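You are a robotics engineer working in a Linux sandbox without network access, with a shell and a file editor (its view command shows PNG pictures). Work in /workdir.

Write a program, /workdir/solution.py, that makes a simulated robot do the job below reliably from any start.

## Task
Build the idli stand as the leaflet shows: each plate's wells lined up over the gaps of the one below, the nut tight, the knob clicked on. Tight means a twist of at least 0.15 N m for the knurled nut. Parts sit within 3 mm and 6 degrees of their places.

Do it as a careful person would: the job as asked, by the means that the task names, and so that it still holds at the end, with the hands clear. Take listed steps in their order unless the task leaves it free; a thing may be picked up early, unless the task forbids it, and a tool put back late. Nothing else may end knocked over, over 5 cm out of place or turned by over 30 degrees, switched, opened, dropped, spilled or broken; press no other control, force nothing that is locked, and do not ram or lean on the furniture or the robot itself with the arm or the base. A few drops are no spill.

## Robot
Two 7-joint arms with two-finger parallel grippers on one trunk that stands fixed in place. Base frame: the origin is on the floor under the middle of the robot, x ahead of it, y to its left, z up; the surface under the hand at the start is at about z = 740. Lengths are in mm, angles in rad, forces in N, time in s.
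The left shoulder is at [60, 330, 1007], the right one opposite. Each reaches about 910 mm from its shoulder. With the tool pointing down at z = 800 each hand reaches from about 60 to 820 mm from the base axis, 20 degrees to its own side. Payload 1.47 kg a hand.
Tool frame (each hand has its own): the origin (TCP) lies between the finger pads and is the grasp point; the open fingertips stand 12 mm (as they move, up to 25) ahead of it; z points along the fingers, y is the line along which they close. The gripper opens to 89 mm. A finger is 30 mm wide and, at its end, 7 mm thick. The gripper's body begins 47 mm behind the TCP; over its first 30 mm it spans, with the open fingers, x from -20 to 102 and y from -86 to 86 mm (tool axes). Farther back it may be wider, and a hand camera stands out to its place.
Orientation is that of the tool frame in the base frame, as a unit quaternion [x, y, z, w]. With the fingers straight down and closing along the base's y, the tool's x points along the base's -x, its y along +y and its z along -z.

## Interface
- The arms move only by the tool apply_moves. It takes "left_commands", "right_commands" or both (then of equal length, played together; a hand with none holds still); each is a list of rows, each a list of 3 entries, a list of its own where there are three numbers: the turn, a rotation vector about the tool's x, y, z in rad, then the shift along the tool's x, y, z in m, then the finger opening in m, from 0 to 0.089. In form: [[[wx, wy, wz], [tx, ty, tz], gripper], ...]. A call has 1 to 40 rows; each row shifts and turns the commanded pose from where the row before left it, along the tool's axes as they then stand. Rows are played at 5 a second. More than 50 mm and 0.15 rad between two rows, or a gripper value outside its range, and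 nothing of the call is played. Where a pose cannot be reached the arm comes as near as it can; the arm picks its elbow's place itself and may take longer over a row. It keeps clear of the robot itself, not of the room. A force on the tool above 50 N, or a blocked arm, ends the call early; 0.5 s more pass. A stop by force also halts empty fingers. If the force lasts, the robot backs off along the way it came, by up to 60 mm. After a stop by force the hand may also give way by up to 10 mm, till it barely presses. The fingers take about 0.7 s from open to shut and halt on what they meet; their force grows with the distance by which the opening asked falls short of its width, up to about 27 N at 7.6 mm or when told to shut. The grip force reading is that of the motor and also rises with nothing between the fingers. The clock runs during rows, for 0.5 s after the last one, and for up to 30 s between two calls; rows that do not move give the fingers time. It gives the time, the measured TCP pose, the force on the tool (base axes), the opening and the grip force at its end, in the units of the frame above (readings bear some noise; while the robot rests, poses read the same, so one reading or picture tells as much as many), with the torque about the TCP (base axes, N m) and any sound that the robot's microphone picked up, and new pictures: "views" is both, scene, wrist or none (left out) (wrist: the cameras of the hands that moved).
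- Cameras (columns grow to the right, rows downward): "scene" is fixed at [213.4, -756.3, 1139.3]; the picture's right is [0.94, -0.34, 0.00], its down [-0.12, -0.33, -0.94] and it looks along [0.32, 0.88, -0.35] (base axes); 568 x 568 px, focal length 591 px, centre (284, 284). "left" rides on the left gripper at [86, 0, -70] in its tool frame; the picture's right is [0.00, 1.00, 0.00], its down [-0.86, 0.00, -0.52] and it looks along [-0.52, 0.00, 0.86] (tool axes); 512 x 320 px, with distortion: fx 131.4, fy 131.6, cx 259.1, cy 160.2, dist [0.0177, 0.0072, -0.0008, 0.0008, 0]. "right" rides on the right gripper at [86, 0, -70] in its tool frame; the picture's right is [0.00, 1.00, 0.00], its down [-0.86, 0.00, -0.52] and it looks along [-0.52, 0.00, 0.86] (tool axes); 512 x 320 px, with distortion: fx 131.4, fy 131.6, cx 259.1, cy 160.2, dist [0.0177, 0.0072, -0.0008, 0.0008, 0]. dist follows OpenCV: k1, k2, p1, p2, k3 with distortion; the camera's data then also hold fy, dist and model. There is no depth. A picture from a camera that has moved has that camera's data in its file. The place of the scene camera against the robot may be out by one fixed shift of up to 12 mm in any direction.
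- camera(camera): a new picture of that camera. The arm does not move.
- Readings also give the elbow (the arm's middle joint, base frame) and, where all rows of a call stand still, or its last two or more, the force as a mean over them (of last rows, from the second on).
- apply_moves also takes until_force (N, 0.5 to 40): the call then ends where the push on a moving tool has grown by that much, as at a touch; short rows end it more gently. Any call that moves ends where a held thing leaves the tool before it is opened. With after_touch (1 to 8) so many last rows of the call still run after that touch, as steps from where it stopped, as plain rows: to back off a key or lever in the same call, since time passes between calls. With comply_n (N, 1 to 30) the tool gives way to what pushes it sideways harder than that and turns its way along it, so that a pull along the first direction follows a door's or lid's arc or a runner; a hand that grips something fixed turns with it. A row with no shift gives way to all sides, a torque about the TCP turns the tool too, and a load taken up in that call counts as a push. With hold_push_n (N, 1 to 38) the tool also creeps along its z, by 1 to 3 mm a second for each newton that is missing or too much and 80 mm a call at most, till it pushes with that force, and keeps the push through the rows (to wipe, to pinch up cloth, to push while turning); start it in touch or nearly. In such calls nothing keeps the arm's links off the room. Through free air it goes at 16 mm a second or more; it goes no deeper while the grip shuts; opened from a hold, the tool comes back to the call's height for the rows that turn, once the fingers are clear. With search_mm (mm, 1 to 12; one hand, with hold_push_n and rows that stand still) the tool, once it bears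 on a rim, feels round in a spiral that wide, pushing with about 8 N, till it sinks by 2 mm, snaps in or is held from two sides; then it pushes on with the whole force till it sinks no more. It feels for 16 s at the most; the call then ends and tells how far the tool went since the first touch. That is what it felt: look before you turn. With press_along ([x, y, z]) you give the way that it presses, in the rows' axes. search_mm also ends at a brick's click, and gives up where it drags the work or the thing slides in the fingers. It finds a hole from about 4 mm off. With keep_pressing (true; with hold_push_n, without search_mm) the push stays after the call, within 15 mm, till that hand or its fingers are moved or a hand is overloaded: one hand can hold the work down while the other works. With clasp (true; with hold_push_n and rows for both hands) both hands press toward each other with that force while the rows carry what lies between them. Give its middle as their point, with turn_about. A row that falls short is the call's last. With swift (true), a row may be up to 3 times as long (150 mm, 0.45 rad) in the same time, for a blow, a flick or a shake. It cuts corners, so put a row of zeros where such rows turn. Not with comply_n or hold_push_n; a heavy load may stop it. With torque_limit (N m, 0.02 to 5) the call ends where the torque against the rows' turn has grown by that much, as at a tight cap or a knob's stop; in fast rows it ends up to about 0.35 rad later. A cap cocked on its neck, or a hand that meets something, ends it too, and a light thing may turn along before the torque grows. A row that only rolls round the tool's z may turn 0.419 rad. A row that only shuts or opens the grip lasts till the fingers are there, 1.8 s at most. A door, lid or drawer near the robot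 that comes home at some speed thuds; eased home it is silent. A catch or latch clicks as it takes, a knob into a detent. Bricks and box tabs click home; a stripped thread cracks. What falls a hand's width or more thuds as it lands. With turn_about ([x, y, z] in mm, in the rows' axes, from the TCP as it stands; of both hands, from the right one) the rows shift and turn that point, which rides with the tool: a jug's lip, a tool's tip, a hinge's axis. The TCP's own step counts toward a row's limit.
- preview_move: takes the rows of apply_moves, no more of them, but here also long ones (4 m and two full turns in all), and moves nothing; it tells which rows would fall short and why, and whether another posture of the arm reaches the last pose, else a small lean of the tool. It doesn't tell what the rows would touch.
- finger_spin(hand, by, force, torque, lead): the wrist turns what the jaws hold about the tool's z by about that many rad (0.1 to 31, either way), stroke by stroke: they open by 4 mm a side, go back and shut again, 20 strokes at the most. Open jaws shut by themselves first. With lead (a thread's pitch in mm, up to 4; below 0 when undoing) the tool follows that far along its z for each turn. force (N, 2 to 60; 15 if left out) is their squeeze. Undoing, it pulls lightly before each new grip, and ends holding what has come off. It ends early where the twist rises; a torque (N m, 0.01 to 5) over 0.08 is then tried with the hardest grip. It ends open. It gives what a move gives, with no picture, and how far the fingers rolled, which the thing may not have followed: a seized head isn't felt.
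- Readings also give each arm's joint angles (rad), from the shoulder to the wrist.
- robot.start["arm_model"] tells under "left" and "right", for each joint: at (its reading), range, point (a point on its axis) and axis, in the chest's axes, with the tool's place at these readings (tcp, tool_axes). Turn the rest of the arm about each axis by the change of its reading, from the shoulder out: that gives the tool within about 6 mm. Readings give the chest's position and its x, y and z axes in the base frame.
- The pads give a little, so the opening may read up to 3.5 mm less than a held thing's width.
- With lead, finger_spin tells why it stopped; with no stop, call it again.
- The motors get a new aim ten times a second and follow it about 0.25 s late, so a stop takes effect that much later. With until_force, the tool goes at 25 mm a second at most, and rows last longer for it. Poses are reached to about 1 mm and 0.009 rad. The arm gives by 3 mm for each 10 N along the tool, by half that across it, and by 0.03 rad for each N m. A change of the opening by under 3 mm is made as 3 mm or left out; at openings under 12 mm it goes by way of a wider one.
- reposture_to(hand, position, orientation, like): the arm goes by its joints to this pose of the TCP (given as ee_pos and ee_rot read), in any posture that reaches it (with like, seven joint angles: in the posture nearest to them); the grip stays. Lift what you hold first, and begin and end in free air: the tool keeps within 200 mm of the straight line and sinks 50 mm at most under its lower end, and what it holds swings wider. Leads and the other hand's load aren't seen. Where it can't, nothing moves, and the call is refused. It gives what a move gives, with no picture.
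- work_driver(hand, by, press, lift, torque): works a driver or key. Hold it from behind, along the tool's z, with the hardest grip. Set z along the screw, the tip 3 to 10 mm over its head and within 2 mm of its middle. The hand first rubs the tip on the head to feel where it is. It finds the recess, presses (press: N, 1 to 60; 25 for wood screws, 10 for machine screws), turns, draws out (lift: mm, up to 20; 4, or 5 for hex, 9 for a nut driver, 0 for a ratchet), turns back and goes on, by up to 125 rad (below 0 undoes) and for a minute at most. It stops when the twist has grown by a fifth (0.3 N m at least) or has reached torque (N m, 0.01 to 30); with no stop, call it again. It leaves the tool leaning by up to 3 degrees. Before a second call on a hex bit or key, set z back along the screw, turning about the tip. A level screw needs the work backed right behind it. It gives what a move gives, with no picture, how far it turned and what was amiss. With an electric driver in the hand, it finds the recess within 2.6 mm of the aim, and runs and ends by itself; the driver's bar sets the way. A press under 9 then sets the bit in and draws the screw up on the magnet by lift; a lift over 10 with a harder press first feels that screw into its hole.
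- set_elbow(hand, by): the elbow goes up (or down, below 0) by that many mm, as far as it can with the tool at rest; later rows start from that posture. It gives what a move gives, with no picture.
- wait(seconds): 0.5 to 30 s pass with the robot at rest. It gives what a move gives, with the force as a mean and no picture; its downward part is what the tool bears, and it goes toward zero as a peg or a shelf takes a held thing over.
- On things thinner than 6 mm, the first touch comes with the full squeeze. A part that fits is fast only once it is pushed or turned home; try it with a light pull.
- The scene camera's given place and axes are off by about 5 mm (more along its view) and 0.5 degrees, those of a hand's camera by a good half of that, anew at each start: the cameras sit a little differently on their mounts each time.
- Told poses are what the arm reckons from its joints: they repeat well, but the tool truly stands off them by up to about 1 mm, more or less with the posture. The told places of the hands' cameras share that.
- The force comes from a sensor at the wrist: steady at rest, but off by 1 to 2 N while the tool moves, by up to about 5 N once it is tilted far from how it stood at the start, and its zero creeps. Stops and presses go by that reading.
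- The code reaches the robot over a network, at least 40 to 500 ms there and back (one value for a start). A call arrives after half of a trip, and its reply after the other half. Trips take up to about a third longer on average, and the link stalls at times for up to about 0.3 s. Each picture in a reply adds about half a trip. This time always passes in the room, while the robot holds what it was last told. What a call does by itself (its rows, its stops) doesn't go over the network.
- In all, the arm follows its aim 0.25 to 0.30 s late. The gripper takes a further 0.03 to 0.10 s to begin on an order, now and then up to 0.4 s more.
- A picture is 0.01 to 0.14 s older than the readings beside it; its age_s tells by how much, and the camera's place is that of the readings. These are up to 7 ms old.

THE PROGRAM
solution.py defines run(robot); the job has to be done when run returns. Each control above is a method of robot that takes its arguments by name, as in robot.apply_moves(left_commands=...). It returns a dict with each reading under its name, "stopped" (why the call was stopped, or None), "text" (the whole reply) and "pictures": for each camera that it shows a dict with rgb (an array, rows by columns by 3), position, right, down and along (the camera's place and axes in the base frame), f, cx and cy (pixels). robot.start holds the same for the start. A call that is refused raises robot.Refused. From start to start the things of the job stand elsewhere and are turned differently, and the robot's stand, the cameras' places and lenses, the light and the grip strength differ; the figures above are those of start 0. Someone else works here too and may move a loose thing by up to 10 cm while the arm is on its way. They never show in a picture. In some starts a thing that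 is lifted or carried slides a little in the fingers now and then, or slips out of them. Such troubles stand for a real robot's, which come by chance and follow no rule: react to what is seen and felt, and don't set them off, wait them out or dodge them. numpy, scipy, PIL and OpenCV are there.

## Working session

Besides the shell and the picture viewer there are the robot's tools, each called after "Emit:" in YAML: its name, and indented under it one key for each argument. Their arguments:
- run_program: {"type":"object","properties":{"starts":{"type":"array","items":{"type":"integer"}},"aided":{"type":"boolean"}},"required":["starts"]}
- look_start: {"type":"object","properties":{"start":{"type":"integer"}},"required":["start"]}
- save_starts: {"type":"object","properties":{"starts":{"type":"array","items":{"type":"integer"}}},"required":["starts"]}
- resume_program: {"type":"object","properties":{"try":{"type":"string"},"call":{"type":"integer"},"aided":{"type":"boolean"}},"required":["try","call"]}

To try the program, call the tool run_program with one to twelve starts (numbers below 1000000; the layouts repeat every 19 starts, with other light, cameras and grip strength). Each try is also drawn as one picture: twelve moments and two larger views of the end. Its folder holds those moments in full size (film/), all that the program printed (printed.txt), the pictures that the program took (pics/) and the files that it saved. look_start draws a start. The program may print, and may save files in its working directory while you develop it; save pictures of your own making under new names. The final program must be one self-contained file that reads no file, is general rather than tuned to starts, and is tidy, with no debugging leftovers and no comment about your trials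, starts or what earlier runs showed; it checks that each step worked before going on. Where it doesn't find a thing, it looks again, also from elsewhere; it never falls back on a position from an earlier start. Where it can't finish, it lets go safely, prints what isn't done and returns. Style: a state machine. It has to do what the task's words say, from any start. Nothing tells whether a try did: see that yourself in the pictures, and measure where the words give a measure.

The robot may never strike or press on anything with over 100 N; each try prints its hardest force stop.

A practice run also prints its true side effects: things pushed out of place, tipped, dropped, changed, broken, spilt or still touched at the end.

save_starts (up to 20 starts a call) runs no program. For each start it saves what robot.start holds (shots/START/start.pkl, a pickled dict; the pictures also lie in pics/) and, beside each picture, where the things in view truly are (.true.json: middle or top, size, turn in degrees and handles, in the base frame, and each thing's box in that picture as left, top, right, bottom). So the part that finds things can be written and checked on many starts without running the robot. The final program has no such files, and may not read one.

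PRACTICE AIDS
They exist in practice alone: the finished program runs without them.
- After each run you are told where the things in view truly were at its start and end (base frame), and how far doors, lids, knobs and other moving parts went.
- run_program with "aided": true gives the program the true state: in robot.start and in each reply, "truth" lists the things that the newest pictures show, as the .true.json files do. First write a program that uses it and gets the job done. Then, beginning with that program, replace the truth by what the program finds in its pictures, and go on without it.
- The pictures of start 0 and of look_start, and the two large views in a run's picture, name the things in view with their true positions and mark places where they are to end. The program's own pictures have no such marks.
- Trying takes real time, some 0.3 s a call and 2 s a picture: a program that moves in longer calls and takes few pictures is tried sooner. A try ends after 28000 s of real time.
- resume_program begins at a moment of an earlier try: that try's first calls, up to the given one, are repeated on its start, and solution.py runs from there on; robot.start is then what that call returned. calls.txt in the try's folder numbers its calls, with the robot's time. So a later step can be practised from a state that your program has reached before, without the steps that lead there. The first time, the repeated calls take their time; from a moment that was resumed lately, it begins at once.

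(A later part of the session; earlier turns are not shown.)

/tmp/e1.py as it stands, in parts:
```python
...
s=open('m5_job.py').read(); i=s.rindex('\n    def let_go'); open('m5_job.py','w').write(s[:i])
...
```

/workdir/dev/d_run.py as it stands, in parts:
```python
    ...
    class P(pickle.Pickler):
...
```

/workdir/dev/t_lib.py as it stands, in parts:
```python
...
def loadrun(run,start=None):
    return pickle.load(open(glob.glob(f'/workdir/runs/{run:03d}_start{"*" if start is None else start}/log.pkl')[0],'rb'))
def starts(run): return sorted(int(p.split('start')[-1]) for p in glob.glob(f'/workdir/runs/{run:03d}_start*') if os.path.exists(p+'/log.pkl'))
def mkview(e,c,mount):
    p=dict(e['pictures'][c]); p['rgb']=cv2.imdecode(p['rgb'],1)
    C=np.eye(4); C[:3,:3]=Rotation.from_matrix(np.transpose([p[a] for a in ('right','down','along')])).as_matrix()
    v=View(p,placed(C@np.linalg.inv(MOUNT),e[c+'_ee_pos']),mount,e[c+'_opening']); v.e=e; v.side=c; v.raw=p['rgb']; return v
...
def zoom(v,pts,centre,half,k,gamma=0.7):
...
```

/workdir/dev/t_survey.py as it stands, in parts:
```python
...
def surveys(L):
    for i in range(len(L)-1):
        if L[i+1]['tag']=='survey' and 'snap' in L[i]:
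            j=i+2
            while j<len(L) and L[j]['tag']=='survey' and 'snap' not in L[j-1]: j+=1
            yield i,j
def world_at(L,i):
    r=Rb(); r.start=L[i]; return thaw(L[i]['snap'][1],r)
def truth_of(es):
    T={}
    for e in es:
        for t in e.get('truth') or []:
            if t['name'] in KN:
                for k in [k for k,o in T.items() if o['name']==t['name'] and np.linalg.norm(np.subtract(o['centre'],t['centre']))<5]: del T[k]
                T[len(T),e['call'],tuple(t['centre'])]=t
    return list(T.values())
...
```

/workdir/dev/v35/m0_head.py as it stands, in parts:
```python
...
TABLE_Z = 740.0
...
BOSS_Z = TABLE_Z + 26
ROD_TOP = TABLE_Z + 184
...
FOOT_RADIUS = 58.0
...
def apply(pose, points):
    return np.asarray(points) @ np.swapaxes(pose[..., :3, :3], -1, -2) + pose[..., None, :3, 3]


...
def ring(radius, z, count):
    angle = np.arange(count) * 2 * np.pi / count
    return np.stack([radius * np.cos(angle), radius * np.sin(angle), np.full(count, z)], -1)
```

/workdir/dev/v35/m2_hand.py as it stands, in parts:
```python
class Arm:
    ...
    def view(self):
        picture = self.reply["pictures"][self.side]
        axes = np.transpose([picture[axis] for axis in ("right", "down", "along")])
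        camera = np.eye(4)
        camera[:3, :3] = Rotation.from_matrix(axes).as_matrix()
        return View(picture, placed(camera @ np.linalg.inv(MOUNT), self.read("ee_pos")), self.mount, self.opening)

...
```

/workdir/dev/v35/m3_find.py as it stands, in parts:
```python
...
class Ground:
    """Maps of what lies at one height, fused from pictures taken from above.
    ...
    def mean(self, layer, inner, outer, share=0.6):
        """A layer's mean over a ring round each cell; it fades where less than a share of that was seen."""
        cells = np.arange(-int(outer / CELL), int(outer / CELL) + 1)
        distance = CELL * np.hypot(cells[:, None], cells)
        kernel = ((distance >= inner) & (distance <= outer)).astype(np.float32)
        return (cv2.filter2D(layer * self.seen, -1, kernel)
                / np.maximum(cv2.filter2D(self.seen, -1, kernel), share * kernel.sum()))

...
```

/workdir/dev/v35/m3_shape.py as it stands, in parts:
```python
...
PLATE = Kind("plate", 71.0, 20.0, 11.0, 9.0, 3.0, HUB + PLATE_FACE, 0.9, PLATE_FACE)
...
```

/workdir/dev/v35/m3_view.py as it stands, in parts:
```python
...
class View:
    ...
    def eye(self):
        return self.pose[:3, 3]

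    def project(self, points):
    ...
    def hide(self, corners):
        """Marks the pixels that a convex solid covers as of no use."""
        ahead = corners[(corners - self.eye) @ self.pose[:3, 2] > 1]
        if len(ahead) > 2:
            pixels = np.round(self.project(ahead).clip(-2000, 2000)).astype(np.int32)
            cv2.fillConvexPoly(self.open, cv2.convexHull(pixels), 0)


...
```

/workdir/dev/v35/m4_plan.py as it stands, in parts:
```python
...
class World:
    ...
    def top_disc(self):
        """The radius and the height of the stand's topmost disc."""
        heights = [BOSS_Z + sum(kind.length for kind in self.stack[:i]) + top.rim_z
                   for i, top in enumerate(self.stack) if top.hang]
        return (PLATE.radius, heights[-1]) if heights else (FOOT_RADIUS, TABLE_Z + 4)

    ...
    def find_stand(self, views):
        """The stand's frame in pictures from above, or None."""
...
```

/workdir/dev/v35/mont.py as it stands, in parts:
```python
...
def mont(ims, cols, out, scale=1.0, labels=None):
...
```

```bash
cd /workdir/dev; ./build.sh final; wc ../solution.py; cat d_run.py d_log.py; cat t_survey.py t_choose.py t_lib.py
```

```text
  2231  14124 113261 ../solution.py

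import io, zlib, base64
RESUMES=[]
INJECT={}
UPTO=99
def freeze(job):
    names={id(v):k for k,v in globals().items() if isinstance(v,(Kind,type)) and k[0].isupper() and k not in('Enum','Rotation') or k=='MOUNT'}
    class P(pickle.Pickler):
        def persistent_id(s,o):
            if o is job.robot: return '@robot'
            if isinstance(o,State): return '@S'+o.name
            if isinstance(o,dict) and 'clock' in o: return '@reply'
            if isinstance(o,Ground): return ('@G',np.packbits(o.floor>TABLE_Z).tobytes())
            return names.get(id(o))
    b=io.BytesIO(); P(b).dump(job.__dict__); return zlib.compress(b.getvalue())
def thaw(data,robot):
    class U(pickle.Unpickler):
        def persistent_load(s,p):
            if p=='@robot': return robot
            if p=='@reply': return dict(robot.start)
            if p[0]=='@G':
                g=Ground.__new__(Ground); g.floor=TABLE_Z+9.0*np.unpackbits(np.frombuffer(p[1],np.uint8))[:len(MAP_X)*len(MAP_Y)].reshape(len(MAP_X),-1); return g
            return State[p[2:]] if p[:2]=='@S' else globals()[p]
    job=Job.__new__(Job); job.__dict__=U(io.BytesIO(zlib.decompress(data))).load(); job.world.__dict__.setdefault('home',job.world.stand); job.__dict__.setdefault('setbacks',0); job.__dict__.setdefault('progress',0); [p.__dict__.setdefault('top',np.zeros(3)) for p in job.world.parts+[job.pick.part] if p] if job.pick else [p.__dict__.setdefault('top',np.zeros(3)) for p in job.world.parts]; job.planner=Planner(job.world,job.arms); return job
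def _wrap_all():
    import functools
    g=globals()
    for st in State:
        name=st.name.lower(); f=getattr(Job,name)
        def w(self,f=f,name=name):
            r=self.robot; r.tag=name; r.job=self; r.extra=dict(step=len(self.world.stack),kind=self.pick.part.kind.name if self.pick else None)
            if self.setbacks>INJECT.get('most',99) and name=='choose': return State.FINISH
            if len(self.world.stack)>=UPTO and name=='choose': return State.FINISH
            r.log[-1].setdefault('snap',(name,freeze(self)))
            t0=time.process_time(); out=f(self); a=self.arm; x=''
            if name=='choose' and out is State.APPROACH: p=self.pick; x='%s %s %s cost %.2f %s'%(p.part.kind.name,p.arm.side,p.part.middle,p.cost,'' if p.goal.on_rod else 'STAGE')
            if name=='survey': x=str(self.world.stand[:2,3])+' '+' '.join('%s(%.0f,%.0f)'%(p.kind.name[0],*p.middle[:2]) for p in self.world.parts)
            if name in('grasp','pinch'): x='open %.1f'%a.opening
            if name in('thread','seat','click'): x='%s %s'%(self.held[:3,3],a.reply.get('heard') or '')
            if name in('screw','tighten'): x='%s %s'%(a.pose[:3,3],a.reply['stopped'])
            r.say('[%d t%.0f c%d cpu%.0f] %s %s'%(len(self.world.stack),a.reply['clock'],r.n,time.process_time()-t0,name,x)); return out
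        setattr(Job,name,w)
    def rec(name,f,fmt):
        def w(*a):
            out=f(*a); SPY.say('     %s %s'%(name,fmt(a,out))); SPY.log[-1].setdefault('fits',[]).append((name,a[1].pose.copy() if name=='part' else a[1].copy(),out)); return out
        return w
    World.measure_part=rec('part',World.measure_part,lambda a,o:'%s tilt %.0f %s'%(o[0][:3,3],tilt_of(o[0])/DEG,(o[1]*100).round()))
    g['measure_held']=rec('held',measure_held,lambda a,o:'%s %.1f deg %s'%((np.linalg.inv(a[1])@o[0])[:3,3],apart(a[1],o[0])[1]/DEG,(o[1]*100).round()))
    World.measure_stand=rec('stand',World.measure_stand,lambda a,o:'%s yaw %.1f %.0f'%(o[0][:2,3],yaw_of(o[0])/DEG,o[1]*100))
    among=Planner.choose_among
    def a2(self,parts,busy):
        return among(self,[p for p in parts if p.overturned and INJECT.get('flip')] or parts,busy)
    Planner.choose_among=a2
    feel=Arm.feel
    def f2(self,goal,force,stride):
        f0=self.read('wrist_force'); out=feel(self,goal,force,stride); j=SPY.job
        if SPY.tag in('thread','seat','click','pinch','slide') or out: SPY.say('     feel %s %s dF %s'%(out,(j.held if j.hold is not None else self.pose)[:3,3],self.read('wrist_force')-f0))
        return out
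    Arm.feel=f2
    move=Arm.move; done=set(); dice=np.random.default_rng(int(SPY.start['pictures']['left']['rgb'].sum()) if 'left' in (SPY.start.get('pictures') or {}) else INJECT.get('seed',0))
    first=dice.integers(*INJECT.get('first',(0,1)))
    if 'count' in INJECT: g['UPTO']=first+INJECT['count']
    def m2(self,*keys,**kw):
        j=SPY.job; n=len(j.world.stack)
        if INJECT and SPY.tag=='carry' and self.load and len(keys)>1 and n>=first and n not in done and self.load.name[0] in INJECT.get('kinds','pshnk') and dice.random()<INJECT.get('low',0):
            done.add(n); poses=self.steps(keys,22); k=int(dice.integers(2,len(poses)+1)); SPY.say('!! INJECT low %s %d of %d'%(self.load.name,k,len(poses)))
            lo=max(0,k-36); self.play(poses[:lo]); poses=(poses+poses[-1:]*3)[lo:k+3]; k+=1-lo
            steps=np.linalg.inv([self.aim]+poses[:-1])@poses; w=self.load.width
            rows=[[Rotation.from_matrix(x[:3,:3]).as_rotvec().tolist(),(x[:3,3]/1000).tolist(),(w+12)/1000*(i>=k)] for i,x in enumerate(steps)]
            self.reply=self.robot.apply_moves(**{self.side+'_commands':rows}); self.aim=self.pose
            self.play([self.aim]*3)
        if (INJECT and SPY.tag=='carry' and self.load and len(keys)==1 and apart(self.aim,keys[0])[0]>50 and n>=first and n not in done
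                and self.load.name[0] in INJECT.get('kinds','pshnk')):
            done.add(n); d=apart(self.aim,keys[0])[0]; s=INJECT.get('at',dice.uniform(10,d+22))
            poses=self.steps([keys[0]],25); end=moved(keys[0],-(s-d)*UP) if s>d else None
            k=len(poses) if end is not None else int(round(s/d*len(poses)))
            poses=poses+[end]*5 if end is not None else (poses+poses[-1:]*3)[:k+3]
            k+=3 if end is not None else 1
            steps=np.linalg.inv([self.aim]+poses[:-1])@poses; w=self.load.width
            rows=[[Rotation.from_matrix(x[:3,:3]).as_rotvec().tolist(),(x[:3,3]/1000).tolist(),(w+12)/1000*(i>=k)] for i,x in enumerate(steps)]
            SPY.say('!! INJECT %s %.0f of %.0f'%(self.load.name,s,d))
            self.reply=self.robot.apply_moves(**{self.side+'_commands':rows}); self.aim=self.pose
            self.play([self.aim]*3)
        return move(self,*keys,**kw)
    Arm.move=m2
def run(robot):
    global SPY
    np.set_printoptions(precision=1,suppress=True,linewidth=190)
    SPY=robot=Spy(robot); _wrap_all()
    s=robot.start; RESUME=min(RESUMES,key=lambda r:np.linalg.norm(np.r_[s['left_ee_pos'],s['right_ee_pos'],s['clock']]-r[3]),default=None)
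    if RESUME: job=thaw(base64.b64decode(RESUME[1]),robot); job.state=State[RESUME[0].upper()]; robot.n=RESUME[2]
    else: job=Job(robot)
    globals()['print']=lambda s:(SPY.say('!! '+s),s[0].isupper() and __import__('builtins').print(s[:40]))
    try: job.run()
    except Exception:
        import traceback; print(traceback.format_exc()[-90:]); SPY.say(traceback.format_exc())
    SPY.log[0]['mounts']={a.side:a.mount for a in job.arms}; robot.save()

import pickle, time
class Spy:
    """dev only: logs replies"""
    def __init__(self, robot):
        self._r=robot; self.start=robot.start; self.Refused=robot.Refused; self.log=[]; self.tag='start'; self.n=0; self.truth=robot.start.get('truth'); self.extra={}; self.out=open('trace.txt','w')
        self.note('start',{},robot.start)
    def say(self,s): self.out.write(s+'\n'); self.out.flush()
    def note(self,name,kw,r):
        e={k:v for k,v in r.items() if k not in('pictures','truth')}
        e.update(call=self.n,name=name,tag=self.tag,kw={k:(v if 'commands' not in k else len(v)) for k,v in kw.items()},extra=dict(self.extra))
        if getattr(self,'__dict__').get('job') and self.job.hold is not None: e['hold']=self.job.hold.copy()
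        if r.get('pictures'):
            e['truth']=r.get('truth')
            e['pictures']={c:{**p,'rgb':cv2.imencode('.png',p['rgb'],[cv2.IMWRITE_PNG_COMPRESSION,1])[1]} for c,p in r['pictures'].items()}
        if r.get('truth'): self.truth=r['truth']
        self.log.append(e)
    def __getattr__(self,name):
        f=getattr(self._r,name)
        def g(**kw):
            self.n+=1; r=f(**kw); self.note(name,kw,r); return r
        return g
    def save(self): pickle.dump(self.log,open('log.pkl','wb'))
# t_survey.py run [starts] : redo every survey, compare with the truth
from t_lib import *
import io,zlib
src=open('d_run.py').read(); exec(src[src.index('def thaw'):src.index('def _wrap_all')])
class Rb: pass
def surveys(L):
    for i in range(len(L)-1):
        if L[i+1]['tag']=='survey' and 'snap' in L[i]:
            j=i+2
            while j<len(L) and L[j]['tag']=='survey' and 'snap' not in L[j-1]: j+=1
            yield i,j
def world_at(L,i):
    r=Rb(); r.start=L[i]; return thaw(L[i]['snap'][1],r)
def truth_of(es):
    T={}
    for e in es:
        for t in e.get('truth') or []:
            if t['name'] in KN:
                for k in [k for k,o in T.items() if o['name']==t['name'] and np.linalg.norm(np.subtract(o['centre'],t['centre']))<5]: del T[k]
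                T[len(T),e['call'],tuple(t['centre'])]=t
    return list(T.values())
if __name__=='__main__':
  run=int(sys.argv[1])
  for st in list(map(int,sys.argv[2:])) or starts(run):
    L=loadrun(run,st); M=L[0]['mounts']; once=set()
    for i,j in surveys(L):
        es=L[i+(i>0):j]; V=[mkview(e,s,M[s]) for e in es for s in e.get('pictures',{}) if s!='scene']
        w=world_at(L,i).world
        if len(V)<5 or (len(w.stack),w.ground is None) in once and not os.environ.get("ALL"): continue
        once.add((len(w.stack),w.ground is None)); w.update(V); T=truth_of(es); out=[]
        if w.stand is None: print(st,i,'NO STAND'); continue
        T=[t for t in T if np.linalg.norm(np.array(t['centre'][:2])-w.stand[:2,3])>6]; used=set()
        for t in T:
            c=[p for p in w.parts if np.linalg.norm((p.middle-t['centre'])[:2])<14 and p.kind is KN[t['name']]]
            if not c: out.append('MISS %s %s tilt %d'%(t['name'].split()[-1],t['centre'],t['tilt']))
            else:
                used.add(id(c[0]))
                if c[0].doubt>0.25 or abs(tilt_of(c[0].pose)/DEG-min(t['tilt'],180-t['tilt']))>6 and c[0].kind.hang: out.append('%s d%.1f tilt %.0f/%d'%(c[0].kind.name,c[0].doubt,tilt_of(c[0].pose)/DEG,t['tilt']))
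        out+=['FALSE %s %s d%.1f'%(p.kind.name,p.middle.round(),p.doubt) for p in w.parts if id(p) not in used]
        if out: print(st,i,len(w.stack),'; '.join(out),flush=True)
# t_choose.py run start call ... : what would be planned after this survey
from t_rims import *
def show(p):
    if not p: return 'NONE'
    z=p.grasp[:3,2]; return '%s %s %s %s tilt %.0f cost %.2f tool z %s y %s skew %d -> %s'%(p.arm.side,p.part.kind.name,'RIM' if p.by_rim else 'rod' if p.goal.on_rod else 'spot',p.part.middle.round(),tilt_of(p.part.pose)/DEG,p.cost,z.round(1),p.grasp[:3,1].round(1),p.skew,p.goal.position.round())
if __name__=='__main__':
  a=list(map(int,sys.argv[2:]))
  for st,c in zip(a[::2],a[1::2]):
    run=int(sys.argv[1]); L=loadrun(run,st); M=L[0]['mounts']; i,j=[s for s in surveys(L) if s[0]>=c][0]; job=world_at(L,i); w=job.world
    V=[mkview(e,s,M[s]) for e in L[i+1:j] for s in e.get('pictures',{}) if s!='scene']; T=truth_of(L[i+1:j]); w.update(V); k=STEPS[len(w.stack)]
    for p in w.parts:
        t=min(T,key=lambda t:np.linalg.norm(t['centre']-p.middle))
        if p.kind.hang and t['tilt']>90: p.pose=p.rim@turn('x',np.pi)@shift(0,0,-p.kind.rim_z)
        if p.kind is k and not k.hang and w.distance_of(p)<130:
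            p.pose,sh=w.measure_part(p,near_views(V,p.middle)); p.pose=moved(p.pose,t['centre']-p.middle)
    w.parts=[p for p in w.parts if p.kind is not k or w.distance_of(p)<130 or p.overturned or setattr(p,'kind',replace(k))]
    t0=time.time(); p=job.planner.choose(k,job.arm); print(st,c,'seat',w.seat_z,['r%.0f'%w.distance_of(x) for x in w.parts if x.kind is k],show(p),'%.0fs'%(time.time()-t0),flush=True)
import sys,glob,pickle,time,os
from mont import mont
for f in ('m0_head','m1_arm','m3_view','m3_fit','m3_shape','m3_find','m2_hand','m4_plan','m5_job'):
    if os.path.exists(f+'.py'): exec(compile(open(f+'.py').read(),f+'.py','exec'))
np.set_printoptions(precision=2,suppress=True,linewidth=190)
KN={'idli plate':PLATE,'brass spacer':SPACER,'drip hood':HOOD,'knurled nut':NUT,'black lifting knob':KNOB}
def tpose(t):
    k=KN[t['name']]; h=k.length+k.hang
    return shift(*t['centre'])@turn('z',(t['yaw']-30)*DEG)@shift(0,0,k.hang-h/2)
def loadrun(run,start=None):
    return pickle.load(open(glob.glob(f'/workdir/runs/{run:03d}_start{"*" if start is None else start}/log.pkl')[0],'rb'))
def starts(run): return sorted(int(p.split('start')[-1]) for p in glob.glob(f'/workdir/runs/{run:03d}_start*') if os.path.exists(p+'/log.pkl'))
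def mkview(e,c,mount):
    p=dict(e['pictures'][c]); p['rgb']=cv2.imdecode(p['rgb'],1)
    C=np.eye(4); C[:3,:3]=Rotation.from_matrix(np.transpose([p[a] for a in ('right','down','along')])).as_matrix()
    v=View(p,placed(C@np.linalg.inv(MOUNT),e[c+'_ee_pos']),mount,e[c+'_opening']); v.e=e; v.side=c; v.raw=p['rgb']; return v
def calib(L,c):
    vs=[mkview(e,c,MOUNT) for e in L if c in e.get('pictures',{}) and e.get(c+'_opening',0)>88][:4]
    for v in vs: v.pose=MOUNT; v.open[2:-2,2:-2]=1
    o=segments(apply(np.linalg.inv(MOUNT),np.vstack([GRIPPER_EDGES,GRIPPER_EDGES*[1,-1,1]])),1.0)
    d,s=fit(lambda e:o,MOUNT,vs,[1.8,1.8,3.6,.004,.004,.004]); return MOUNT@np.linalg.inv(d)@MOUNT
def allviews(L,mounts=None):
    M=mounts or {c:calib(L,c) for c in SIDES}
    return [mkview(e,c,M[c]) for e in L for c in e.get('pictures',{}) if c!='scene' and c+'_ee_pos' in e]
def alltruth(L):
    out={}
    for e in L:
        for t in e.get('truth') or []: out[(t['name'],tuple(np.round(np.array(t['centre'])/15)))]=t
    return list(out.values())
def zoom(v,pts,centre,half,k,gamma=0.7):
    c=np.round(v.project(np.array([centre],float))[0]).astype(int)
    im=cv2.getRectSubPix(v.raw,(2*half,2*half),(float(c[0])-0.5,float(c[1])-0.5)); im=(255*(im/255.)**gamma).astype(np.uint8)
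    im=cv2.resize(im,None,fx=k,fy=k,interpolation=cv2.INTER_CUBIC)
    for p in (v.project(pts) if len(pts) else []):
        q=np.round((p-c+half+0.5)*k-0.5).astype(int)
        if (q>=0).all() and (q<2*half*k).all(): im[q[1],q[0]]=(255,0,0)
    return im
```

```bash
cd /workdir/runs; grep -n "" 035_start181/trace.txt | sed -n 30,75p | cut -c1-260
```

```text
30:     part [546.2  78.3 753.4] tilt 5 [72. 71.]
31:     part [546.   78.4 753.6] tilt 5 [72. 70. 71.]
32:[0 t186 c93 cpu1] approach 
33:     held [-0.   0.  -0.6] 6.8 deg [59.]
34:[0 t195 c98 cpu0] grasp open 19.1
35:     held [-0.   0.  -0.1] 0.0 deg [56.]
36:     held [ 0.  -0.   0.2] 0.0 deg [58.]
37:     stand [664.    3.9] yaw 0.0 65
38:[0 t203 c101 cpu1] carry 
39:     feel True [664.7   4.5 923.3] dF [0.3 0.3 1.5]
40:     feel True [662.4   4.5 922.5] dF [-0.7 -0.1  1. ]
41:     feel False [662.    4.6 917.3] dF [-0.4  0.2 -0.1]
42:[0 t231 c116 cpu0] thread [662.    4.6 917.3] 
43:     feel True [661.7   4.6 892.8] dF [0.1 0.  0.2]
44:     held [-0.  -0.  -0.1] 0.2 deg [58.]
45:     feel False [661.2   4.9 888.3] dF [-0.1  0.2  0.1]
46:     feel False [662.3   4.3 772.5] dF [0.1 0.1 0.2]
47:     feel True [662.    4.  765.3] dF [-0.1 -0.2  1. ]
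48:     held [-0. -0.  0.] 0.1 deg [59.]
49:[0 t260 c126 cpu1] seat [662.    4.1 765.4] 
50:     stand [662.4   4.1] yaw -89.9 75
51:[1 t264 c128 cpu0] release 
52:[1 t264 c128 cpu4] choose spacer right [ 684.9 -130.   755.5] cost 0.57 
53:     part [ 685.7 -127.9  751.8] tilt 0 [80. 82.]
54:     part [ 685.7 -127.9  751.8] tilt 0 [81. 82. 81.]
55:[1 t289 c137 cpu4] approach 
56:     held [0.  0.  0.3] 0.0 deg [69.]
57:[1 t298 c142 cpu0] grasp open 18.3
58:     held [ 0.  0. -0.] 0.0 deg [72.]
59:     held [0.  0.  0.1] 0.0 deg [70.]
60:     stand [661.9   5.7] yaw -89.8 62
61:[1 t305 c145 cpu1] carry 
62:     feel False [661.3   5.7 917.4] dF [ 0.1  0.  -0.2]
63:[1 t315 c150 cpu0] thread [661.3   5.7 917.4] 
64:     feel False [661.9   5.9 886.9] dF [0.2 0.2 0.1]
65:     feel False [662.1   6.3 782.8] dF [-0.2 -0.1  0.3]
66:     feel True [662.1   6.1 776.3] dF [ 0.  -0.1  0.3]
67:[1 t329 c153 cpu0] seat [662.1   6.1 776.3] 
68:     stand [661.6   5.1] yaw -89.8 64
69:[2 t333 c155 cpu0] release 
70:[2 t333 c155 cpu2] choose plate right [ 542.6 -169.3  760.1] cost 0.91 
71:     part [ 543.7 -169.4  757.4] tilt 1 [77. 73.]
72:     part [ 543.7 -169.3  757.5] tilt 0 [77. 72. 72.]
73:[2 t351 c163 cpu1] approach 
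74:     held [-0.  -0.  -0.5] 6.0 deg [62.]
75:[2 t360 c168 cpu0] grasp open 19.5
```

```bash
cd /workdir/runs; grep -v "^     " 035_start181/trace.txt | sed -n '20,45p' | cut -c1-300; echo ...; grep -v "^     " 035_start181/trace.txt | tail -50 | cut -c1-300
```

```text
[1 t329 c153 cpu0] seat [662.1   6.1 776.3] 
[2 t333 c155 cpu0] release 
[2 t333 c155 cpu2] choose plate right [ 542.6 -169.3  760.1] cost 0.91 
[2 t351 c163 cpu1] approach 
[2 t360 c168 cpu0] grasp open 19.5
[2 t370 c171 cpu1] carry 
[2 t380 c176 cpu0] thread [662.1   3.9 916.6] 
[2 t395 c180 cpu0] seat [660.5   4.5 789.3] 
[3 t399 c182 cpu0] release 
[3 t399 c182 cpu3] choose spacer right [684.9 149.9 755.5] cost 0.62 
[3 t418 c188 cpu4] approach 
[3 t427 c193 cpu0] grasp open 18.3
!! carry: the spacer has left the fingers
[3 t430 c195 cpu0] recover 
[3 t507 c240 cpu8] survey [658.7   3.7] h(696,-253) p(697,275) p(499,373) p(543,-342) s(685,-380) s(760,145) s(625,407) n(848,-344) k(736,-373)
[3 t507 c240 cpu3] choose spacer left [759.9 144.9 755.5] cost 0.57 
[3 t540 c252 cpu4] approach 
[3 t540 c252 cpu3] choose spacer left [624.9 407.3 755.5] cost 0.61 
[3 t561 c258 cpu4] approach 
[3 t570 c263 cpu0] grasp open 19.9
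[3 t579 c266 cpu0] carry 
[3 t616 c286 cpu0] thread [660.2   0.6 917.1] 
[3 t640 c294 cpu0] seat [660.4   0.6 800.4] 
[4 t644 c296 cpu0] release 
[4 t644 c296 cpu1] choose plate left [498.9 373.5 761.7] cost 0.91 
[4 t657 c302 cpu1] approach 
...
[7 t871 c390 cpu1] choose spacer right [ 684.9 -379.7  755.5] cost 0.70 
[7 t898 c402 cpu4] approach 
[7 t907 c407 cpu0] grasp open 18.7
[7 t916 c410 cpu0] carry 
[7 t945 c425 cpu0] thread [660.8   5.4 915.3] 
[7 t967 c433 cpu0] seat [661.2   5.  848.4] 
[8 t970 c435 cpu0] release 
[8 t970 c435 cpu1] choose plate right [ 543.4 -341.5  761.3] cost 0.96 
[8 t988 c444 cpu1] approach 
[8 t997 c449 cpu0] grasp open 19.5
[8 t1007 c452 cpu1] carry 
[8 t1018 c457 cpu0] thread [660.9   2.9 915.3] 
[8 t1029 c461 cpu0] seat [660.5   3.4 861.7] 
[9 t1032 c463 cpu0] release 
!! choose: no spacer is in sight and in reach
[9 t1032 c463 cpu0] recover 
[9 t1117 c515 cpu4] survey [658.9   3.2] h(696,-254) n(848,-344) k(738,-374)
!! choose: no spacer is in sight and in reach
[9 t1117 c515 cpu0] recover 
[9 t1206 c566 cpu4] survey [659.    3.1] h(696,-254) n(849,-346) k(737,-375) k(938,715) n(953,-265)
!! choose: no spacer is in sight and in reach
[9 t1206 c566 cpu0] recover 
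[9 t1300 c621 cpu4] survey [658.9   2.9] h(696,-254) n(850,-345) k(738,-374) n(951,-262)
!! choose: no spacer is in sight and in reach
[9 t1300 c621 cpu0] recover 
[9 t1377 c666 cpu4] survey [658.8   3.2] h(696,-253) n(848,-344) k(738,-374)
!! choose: no spacer is in sight and in reach
[9 t1377 c666 cpu0] recover 
[9 t1466 c717 cpu4] survey [658.9   2.9] h(696,-254) n(849,-346) k(737,-375) k(938,715) n(953,-265)
!! choose: no spacer is in sight and in reach
[9 t1466 c717 cpu0] recover 
[9 t1562 c773 cpu4] survey [658.8   3. ] h(696,-254) n(847,-345) k(738,-374)
!! choose: no spacer is in sight and in reach
[9 t1562 c773 cpu0] recover 
[9 t1640 c818 cpu4] survey [658.8   3.1] h(696,-253) n(848,-344) k(738,-374)
!! choose: no spacer is in sight and in reach
[9 t1640 c818 cpu0] recover 
[9 t1726 c868 cpu4] survey [658.9   3.1] h(696,-254) n(849,-346) k(737,-375) k(938,715) n(953,-265)
!! choose: no spacer is in sight and in reach
[9 t1726 c868 cpu0] recover 
[9 t1816 c923 cpu4] survey [658.9   3. ] h(696,-254) n(847,-345) k(738,-372) n(951,-262)
!! choose: no spacer is in sight and in reach
[9 t1816 c923 cpu0] recover 
[9 t1890 c968 cpu4] survey [659.   3.] h(696,-254) n(848,-344) k(738,-374)
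!! choose: no spacer is in sight and in reach
[9 t1890 c968 cpu0] recover 
[9 t1979 c1019 cpu4] survey [658.8   2.9] h(696,-254) n(849,-346) k(737,-375) k(938,715) n(953,-263)
!! choose: no spacer is in sight and in reach
!! Not done: spacer (step 10), hood (step 11), nut (step 12), knob (step 13)
[9 t1990 c1024 cpu0] finish 
```

```bash
cd /workdir/dev; export OMP_NUM_THREADS=1; ALL=1 timeout 550 python3 t_survey.py 35 181; cat t_zoom.py t_map.py t_top.py
```

```text
181 0 0 FALSE nut [848. 707. 746.] d1.0
181 30 0 FALSE nut [ 953. -265.  746.] d0.7
181 195 3 MISS spacer [725.0, 29.0, 749.0] tilt 90
181 463 9 MISS spacer [725.0, 29.0, 749.0] tilt 90
181 515 9 MISS spacer [725.0, 29.0, 749.0] tilt 90; FALSE knob [938. 715. 756.] d0.5; FALSE nut [ 953. -265.  746.] d0.7
181 566 9 MISS spacer [725.0, 29.0, 749.0] tilt 90; FALSE nut [ 951. -262.  746.] d0.9
181 621 9 MISS spacer [725.0, 29.0, 749.0] tilt 90
181 666 9 MISS spacer [725.0, 29.0, 749.0] tilt 90; FALSE knob [938. 715. 756.] d0.4; FALSE nut [ 953. -265.  746.] d0.7
181 717 9 MISS spacer [725.0, 29.0, 749.0] tilt 90
181 773 9 MISS spacer [725.0, 29.0, 749.0] tilt 90
181 818 9 MISS spacer [725.0, 29.0, 749.0] tilt 90; FALSE knob [938. 715. 756.] d0.5; FALSE nut [ 953. -265.  746.] d0.7
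181 868 9 MISS spacer [725.0, 29.0, 749.0] tilt 90; FALSE nut [ 951. -262.  746.] d0.9
181 923 9 MISS spacer [725.0, 29.0, 749.0] tilt 90
181 968 9 MISS spacer [725.0, 29.0, 749.0] tilt 90; FALSE knob [938. 715. 756.] d0.4; FALSE nut [ 953. -263.  746.] d0.7
# t_zoom.py name half run start call ... : zoom on the true place of a thing
from t_lib import *
name,half=sys.argv[1],int(sys.argv[2]); a=list(map(int,sys.argv[3:])); ims=[];lab=[]
for run,st,c in zip(a[::3],a[1::3],a[2::3]):
    L=loadrun(run,st); M=L[0]['mounts']
    e=next(e for e in L if e['call']>=c and e.get('pictures') and any(name in t['name'] for t in e.get('truth') or []))
    t=[t for t in e['truth'] if name in t['name']][0]; s=[k for k in e['pictures'] if k!='scene'][0]; v=mkview(e,s,M[s])
    ims.append(zoom(v,np.zeros((0,3)),t['centre'],half,max(1,240//(2*half)),1.0)); lab.append('%d c%d t%d d%.0f'%(st,e['call'],t['tilt'],np.linalg.norm(v.eye-t['centre'])))
mont(ims,5,'/tmp/m.png',labels=lab)
# t_map.py run start call ... : fused colour map of a survey, with the nut's true place
from t_ground import *
a=list(map(int,sys.argv[1:])); ims=[];lab=[]
for run,st,c in zip(a[::3],a[1::3],a[2::3]):
    L=loadrun(run,st); V,e=survey_views(L,c); im=rgbmap(V,755)
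    im=(255*(im/255.)**0.8).astype(np.uint8)
    im=cv2.resize(im,None,fx=1.5,fy=1.5,interpolation=cv2.INTER_CUBIC)
    for v in V:
        for t in v.e.get('truth') or []:
            if 'nut' in t['name']: cv2.circle(im,(int((t['centre'][1]-MAP_Y[0])/CELL*1.5),int((t['centre'][0]-MAP_X[0])/CELL*1.5)),20,(255,0,0),1)
    ims.append(np.ascontiguousarray(im[::-1,::-1])); lab.append(st)
mont(ims,2,'/tmp/m.png',labels=lab)
# t_top.py run start call ... : the stack's top in the nearest survey views
from t_ground import *
a=list(map(int,sys.argv[1:])); ims=[];lab=[]
for run,st,c in zip(a[::3],a[1::3],a[2::3]):
    L=loadrun(run,st); V,e=survey_views(L,c)
    s=[t for v in V for t in v.e.get('truth') or [] if 'hood' in t['name']][0]['centre']
    for v in near_views(V,np.array(s,float),5):
        ims.append(zoom(v,np.zeros((0,3)),s,60,2,1.0)); lab.append('%d d%.0f'%(st,np.linalg.norm(v.eye-s)))
mont(ims,5,'/tmp/m.png',labels=lab)
```

```bash
cd /workdir/dev; export OMP_NUM_THREADS=1; cat > t_tmp.py <<'E'
from t_survey import *
run,st=int(sys.argv[1]),int(sys.argv[2]); P=np.array(list(map(float,sys.argv[3].split(',')))); L=loadrun(run,st); M=L[0]['mounts']; ims=[];lab=[]
for c in map(int,sys.argv[4:]):
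    i,j=[s for s in surveys(L) if s[0]>=c][0]
    V=[mkview(e,s,M[s]) for e in L[i+1:j] for s in e.get('pictures',{}) if s!='scene']
    for v in V:
        px=v.project(P[None])[0]
        if 0<px[0]<512 and 0<px[1]<320:
            ims.append(zoom(v,P[None],P,40,3,0.8)); lab.append('c%d %s'%(v.e['call'],v.eye.round().astype(int)))
mont(ims,6,'/tmp/m.png',labels=lab)
E
python3 t_tmp.py 35 181 725,29,749 195 463
```

```text
(no output)
```

View /tmp/m.png

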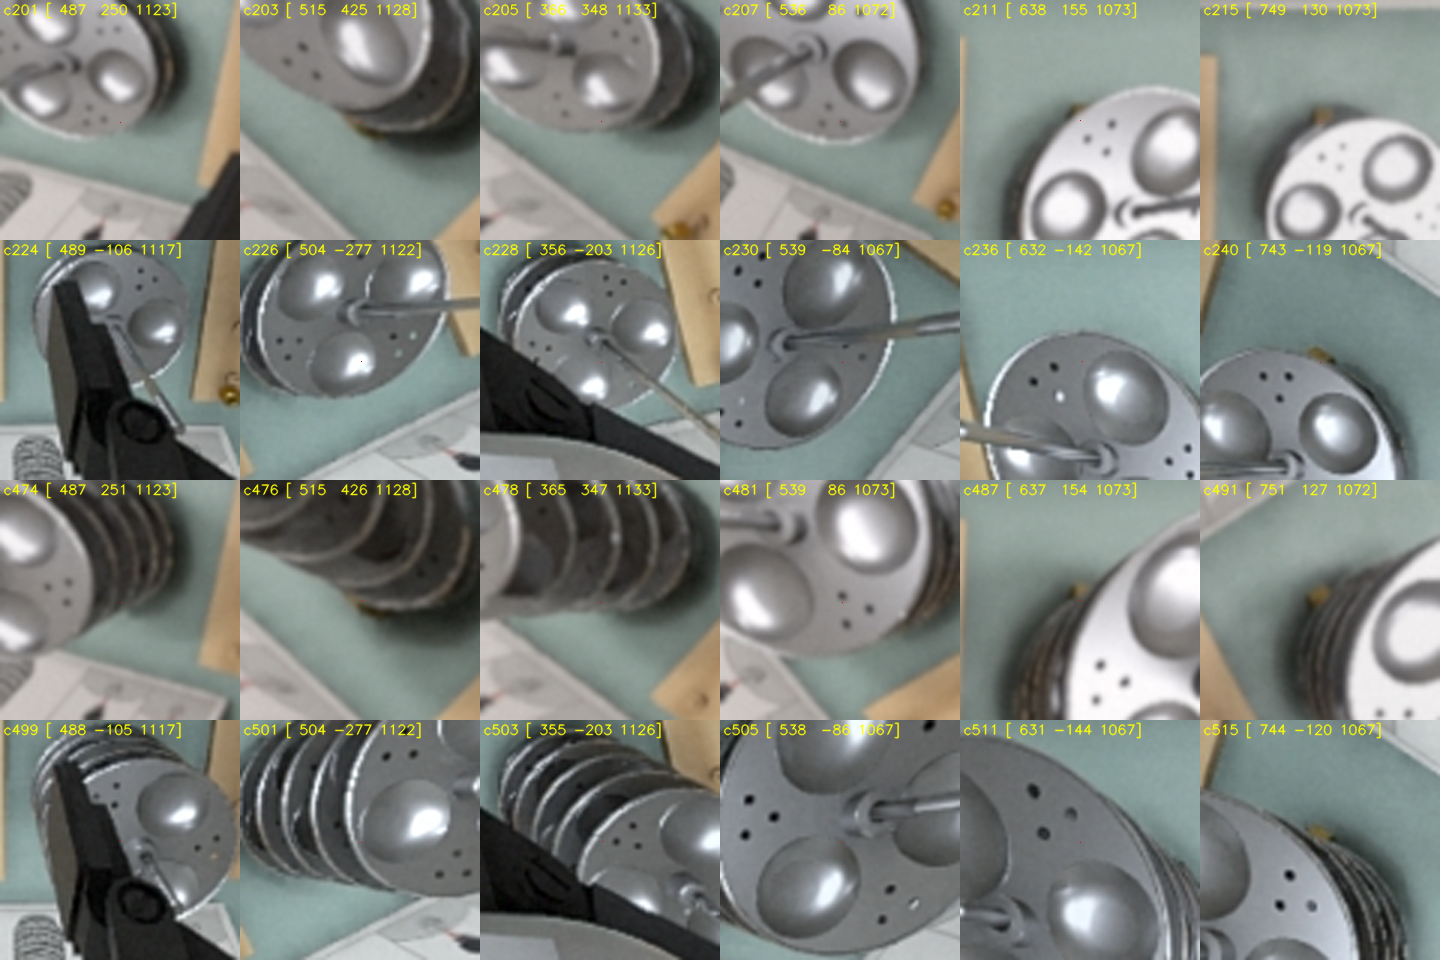

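```bash
cd /workdir/dev; export OMP_NUM_THREADS=1; cat > t_sliver.py <<'E'
from t_survey import *
def sliver(w,V):
    g=Ground(V,TABLE_Z+11); far=np.linalg.norm((g.points-w.stand[:3,3])[...,:2],axis=-1)
    s=g.mean(g.brass,0,4,0.6)*(far<82)*(far>60); s=cv2.GaussianBlur(s,(0,0),0.8); i=np.unravel_index(s.argmax(),s.shape); return s.max(),g.points[i]
for run in map(int,sys.argv[1].split(',')):
  for st in list(map(int,sys.argv[2:])) or starts(run):
    L=loadrun(run,st); M=L[0].get('mounts'); n=0
    if not M: continue
    for i,j in surveys(L):
        es=L[i+(i>0):j]; V=[mkview(e,s,M[s]) for e in es for s in e.get('pictures',{}) if s!='scene']
        w=world_at(L,i).world
        if len(V)<5 or not w.stack or w.stand is None or n>2: continue
        n+=1; w.stand=w.find_stand(V)
        if w.stand is None: continue
        out=[]
        for grow in (3,1):
            V=[mkview(e,s,M[s]) for e in es for s in e.get('pictures',{}) if s!='scene']
            solids = [(FOOT_RADIUS + 4, TABLE_Z, TABLE_Z + 6), (16, TABLE_Z, ROD_TOP),(PLATE.radius + grow, BOSS_Z - 4+(grow==1)*3, w.top_disc[1])]
            for view, (radius, *ends) in product(V, solids): view.hide(apply(w.stand, np.vstack([ring(radius, z, 24) for z in np.linspace(*ends, 6)])))
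            s,p=sliver(w,V); out.append('%.2f %s'%(s,p[:2]))
        T=[t for t in truth_of(es) if 'spacer' in t['name'] and 6<np.linalg.norm(np.array(t['centre'][:2])-w.stand[:2,3])<95]
        print(run,st,i,len(w.stack),*out,[(t['centre'],round(np.linalg.norm(np.array(t['centre'][:2])-w.stand[:2,3]))) for t in T],flush=True)
E
(timeout 560 python3 t_sliver.py 35 > /tmp/s1.txt 2>&1 &) ; timeout 560 python3 t_sliver.py 31,30,29 > /tmp/s2.txt 2>&1; sleep 5; cat /tmp/s1.txt /tmp/s2.txt | cut -c1-150
```

```text
35 171 395 11 0.00 [570. 180.] 0.00 [570. 180.] []
35 171 458 11 0.00 [ 200. -500.] 0.00 [ 200. -500.] []
35 171 602 12 0.00 [ 200. -500.] 0.00 [ 200. -500.] []
35 172 385 11 0.00 [ 200. -500.] 0.00 [ 200. -500.] []
35 172 562 12 0.00 [ 200. -500.] 0.00 [ 200. -500.] []
35 173 308 9 0.00 [ 200. -500.] 0.00 [ 200. -500.] []
35 173 419 11 0.00 [ 200. -500.] 0.00 [ 200. -500.] []
35 173 625 12 0.00 [ 200. -500.] 0.00 [ 200. -500.] []
35 174 294 4 0.00 [ 200. -500.] 0.00 [ 200. -500.] []
35 174 483 8 0.00 [ 200. -500.] 0.00 [ 200. -500.] []
35 174 570 9 0.00 [ 200. -500.] 0.00 [ 200. -500.] []
35 175 430 11 0.00 [ 200. -500.] 0.00 [ 200. -500.] []
35 175 565 12 0.00 [ 200. -500.] 0.00 [ 200. -500.] []
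35 176 164 4 0.00 [ 200. -500.] 0.00 [ 200. -500.] []
35 176 497 12 0.00 [ 200. -500.] 0.00 [ 200. -500.] []
35 177 86 2 0.00 [555.  65.] 0.00 [555.  65.] []
35 177 282 6 0.00 [ 200. -500.] 0.00 [ 200. -500.] []
35 177 347 6 0.00 [ 200. -500.] 0.00 [ 200. -500.] []
35 178 461 11 0.00 [ 200. -500.] 0.00 [ 200. -500.] []
35 178 613 12 0.00 [ 200. -500.] 0.00 [ 200. -500.] []
35 178 660 12 0.00 [ 200. -500.] 0.00 [ 200. -500.] []
35 179 364 10 0.01 [637.5 175. ] 0.00 [637.5 175. ] []
35 179 452 11 0.00 [ 200. -500.] 0.00 [ 200. -500.] []
35 179 596 12 0.00 [ 200. -500.] 0.00 [ 200. -500.] []
35 180 377 11 0.00 [ 200. -500.] 0.00 [ 200. -500.] []
35 180 487 12 0.00 [ 200. -500.] 0.00 [ 200. -500.] []
35 181 195 3 0.01 [732.5  30. ] 0.01 [732.5  30. ] [([725.0, 29.0, 749.0], 71)]
35 181 463 9 0.28 [730.  30.] 0.26 [730.  30.] [([725.0, 29.0, 749.0], 71)]
35 181 515 9 0.15 [730.  30.] 0.13 [730.  30.] [([725.0, 29.0, 749.0], 71)]
35 184 211 6 0.00 [ 200. -500.] 0.00 [ 200. -500.] []
35 184 314 7 0.00 [ 200. -500.] 0.00 [ 200. -500.] []
35 184 500 11 0.00 [ 200. -500.] 0.00 [ 200. -500.] []
31 153 169 5 0.00 [565.   62.5] 0.00 [565.   62.5] [([574.0, 78.0, 749.0], 94)]
31 153 229 5 0.00 [565.  65.] 0.00 [565.   62.5] [([574.0, 78.0, 749.0], 93)]
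31 153 495 9 0.00 [480.  127.5] 0.00 [480.  127.5] []
31 154 313 9 0.00 [ 200. -500.] 0.00 [ 200. -500.] []
31 154 428 11 0.00 [ 200. -500.] 0.00 [ 200. -500.] []
31 154 490 11 0.00 [ 200. -500.] 0.00 [ 200. -500.] []
31 155 348 10 0.00 [617.5 137.5] 0.00 [617.5 137.5] []
31 155 443 11 0.05 [627.5 135. ] 0.04 [627.5 135. ] []
31 155 506 11 0.01 [607.5 132.5] 0.00 [607.5 132.5] []
31 156 265 8 0.03 [557.5 182.5] 0.03 [557.5 182.5] []
31 156 364 9 0.00 [565.  192.5] 0.00 [565.  192.5] []
31 156 485 11 0.00 [ 200. -500.] 0.00 [ 200. -500.] []
31 157 275 8 0.00 [ 200. -500.] 0.00 [ 200. -500.] []
31 157 459 11 0.00 [ 200. -500.] 0.00 [ 200. -500.] []
31 157 596 12 0.00 [430.  192.5] 0.00 [430.  192.5] []
31 161 198 6 0.00 [ 200. -500.] 0.00 [ 200. -500.] []
31 161 437 11 0.00 [ 200. -500.] 0.00 [ 200. -500.] []
31 162 412 11 0.00 [ 200. -500.] 0.00 [ 200. -500.] []
31 162 468 11 0.00 [ 200. -500.] 0.00 [ 200. -500.] []
31 162 518 11 0.00 [ 200. -500.] 0.00 [ 200. -500.] []
31 163 381 11 0.00 [ 200. -500.] 0.00 [ 200. -500.] []
31 163 533 12 0.00 [ 200. -500.] 0.00 [ 200. -500.] []
31 166 343 11 0.00 [ 200. -500.] 0.00 [ 200. -500.] []
31 166 393 11 0.00 [ 200. -500.] 0.00 [ 200. -500.] []
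31 166 447 11 0.00 [ 200. -500.] 0.00 [ 200. -500.] []
31 167 210 6 0.00 [ 200. -500.] 0.00 [ 200. -500.] []
31 167 440 11 0.00 [ 200. -500.] 0.00 [ 200. -500.] []
31 167 489 11 0.00 [ 200. -500.] 0.00 [ 200. -500.] []
31 168 110 2 0.00 [ 200. -500.] 0.00 [ 200. -500.] []
31 168 513 11 0.00 [507.5 180. ] 0.00 [507.5 180. ] []
31 168 570 11 0.00 [507.5 182.5] 0.00 [507.5 180. ] []
31 170 279 9 0.00 [ 200. -500.] 0.00 [ 200. -500.] []
31 170 410 11 0.00 [ 200. -500.] 0.00 [ 200. -500.] []
31 170 623 11 0.00 [ 200. -500.] 0.00 [ 200. -500.] []
30 151 49 9 0.00 [ 200. -500.] 0.00 [ 200. -500.] []
29 151 11 9 0.00 [ 200. -500.] 0.00 [ 200. -500.] []
29 151 74 9 0.00 [ 200. -500.] 0.00 [ 200. -500.] []
29 151 140 9 0.00 [ 200. -500.] 0.00 [ 200. -500.] []
```

```bash
cd /workdir/runs; grep -v "^     " 035_start177/trace.txt | tail -48 | cut -c1-200
```

```text
[12 t2592 c997 cpu9] choose knob left [436.8 -13.4 765.3] cost 1.72 STAGE
!! approach: the left arm finds no free way
[12 t2652 c1022 cpu0] recover 
[12 t2744 c1069 cpu4] survey [542.4 145.3] k(435,-17)
[12 t2744 c1069 cpu2] choose knob right [434.5 -16.8 764.5] cost 0.61 
[12 t2757 c1072 cpu7] approach 
[12 t2757 c1072 cpu9] choose knob left [436.8 -13.3 765.3] cost 2.44 STAGE
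!! approach: the left arm finds no free way
[12 t2818 c1097 cpu0] recover 
[12 t2928 c1151 cpu4] survey [542.4 145.3] k(434,-16)
[12 t2928 c1151 cpu2] choose knob right [434.4 -16.3 764.5] cost 0.61 
[12 t2941 c1154 cpu6] approach 
[12 t2941 c1154 cpu13] choose knob right [437.  -13.6 765.3] cost 0.00 STAGE
[12 t2981 c1163 cpu8] approach 
[12 t3001 c1169 cpu0] grasp open 31.6
[12 t3014 c1174 cpu0] set_down 
[12 t3014 c1174 cpu2] choose knob right [438.5 -16.8 763.3] cost 0.61 
[12 t3035 c1182 cpu6] approach 
[12 t3035 c1182 cpu1] choose knob left [436.6 -12.8 765.4] cost 0.97 
!! approach: the left arm finds no free way
[12 t3092 c1207 cpu0] recover 
[12 t3205 c1261 cpu4] survey [542.5 145.2] k(436,-17)
[12 t3205 c1261 cpu2] choose knob right [436.3 -17.1 764.5] cost 0.61 
[12 t3218 c1264 cpu6] approach 
[12 t3218 c1264 cpu1] choose knob left [436.9 -13.4 765.7] cost 1.67 
!! approach: the left arm finds no free way
[12 t3274 c1289 cpu0] recover 
[12 t3366 c1335 cpu3] survey [542.4 145.2] k(435,-17)
[12 t3366 c1335 cpu2] choose knob right [434.5 -16.8 764.5] cost 0.61 
[12 t3378 c1338 cpu6] approach 
[12 t3378 c1338 cpu8] choose knob left [436.8 -13.1 765.4] cost 1.68 STAGE
!! approach: the left arm finds no free way
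[12 t3438 c1363 cpu0] recover 
[12 t3543 c1416 cpu4] survey [542.4 145. ] k(434,-16)
[12 t3543 c1416 cpu2] choose knob right [434.4 -16.3 764.5] cost 0.61 
[12 t3556 c1419 cpu6] approach 
[12 t3556 c1419 cpu9] choose knob left [436.5 -13.  765.3] cost 2.37 STAGE
!! approach: the left arm finds no free way
[12 t3617 c1444 cpu0] recover 
[12 t3727 c1498 cpu4] survey [542.4 145.2] k(434,-17)
[12 t3727 c1498 cpu2] choose knob right [433.9 -17.1 764.5] cost 0.61 
[12 t3741 c1501 cpu7] approach 
[12 t3741 c1501 cpu14] choose knob right [436.6 -13.2 765.4] cost 0.00 STAGE
[12 t3787 c1510 cpu14] approach 
[12 t3807 c1516 cpu0] grasp open 31.6
[12 t3820 c1521 cpu0] set_down 
!! Not done: knob (step 13)
[12 t3829 c1525 cpu0] finish 
```

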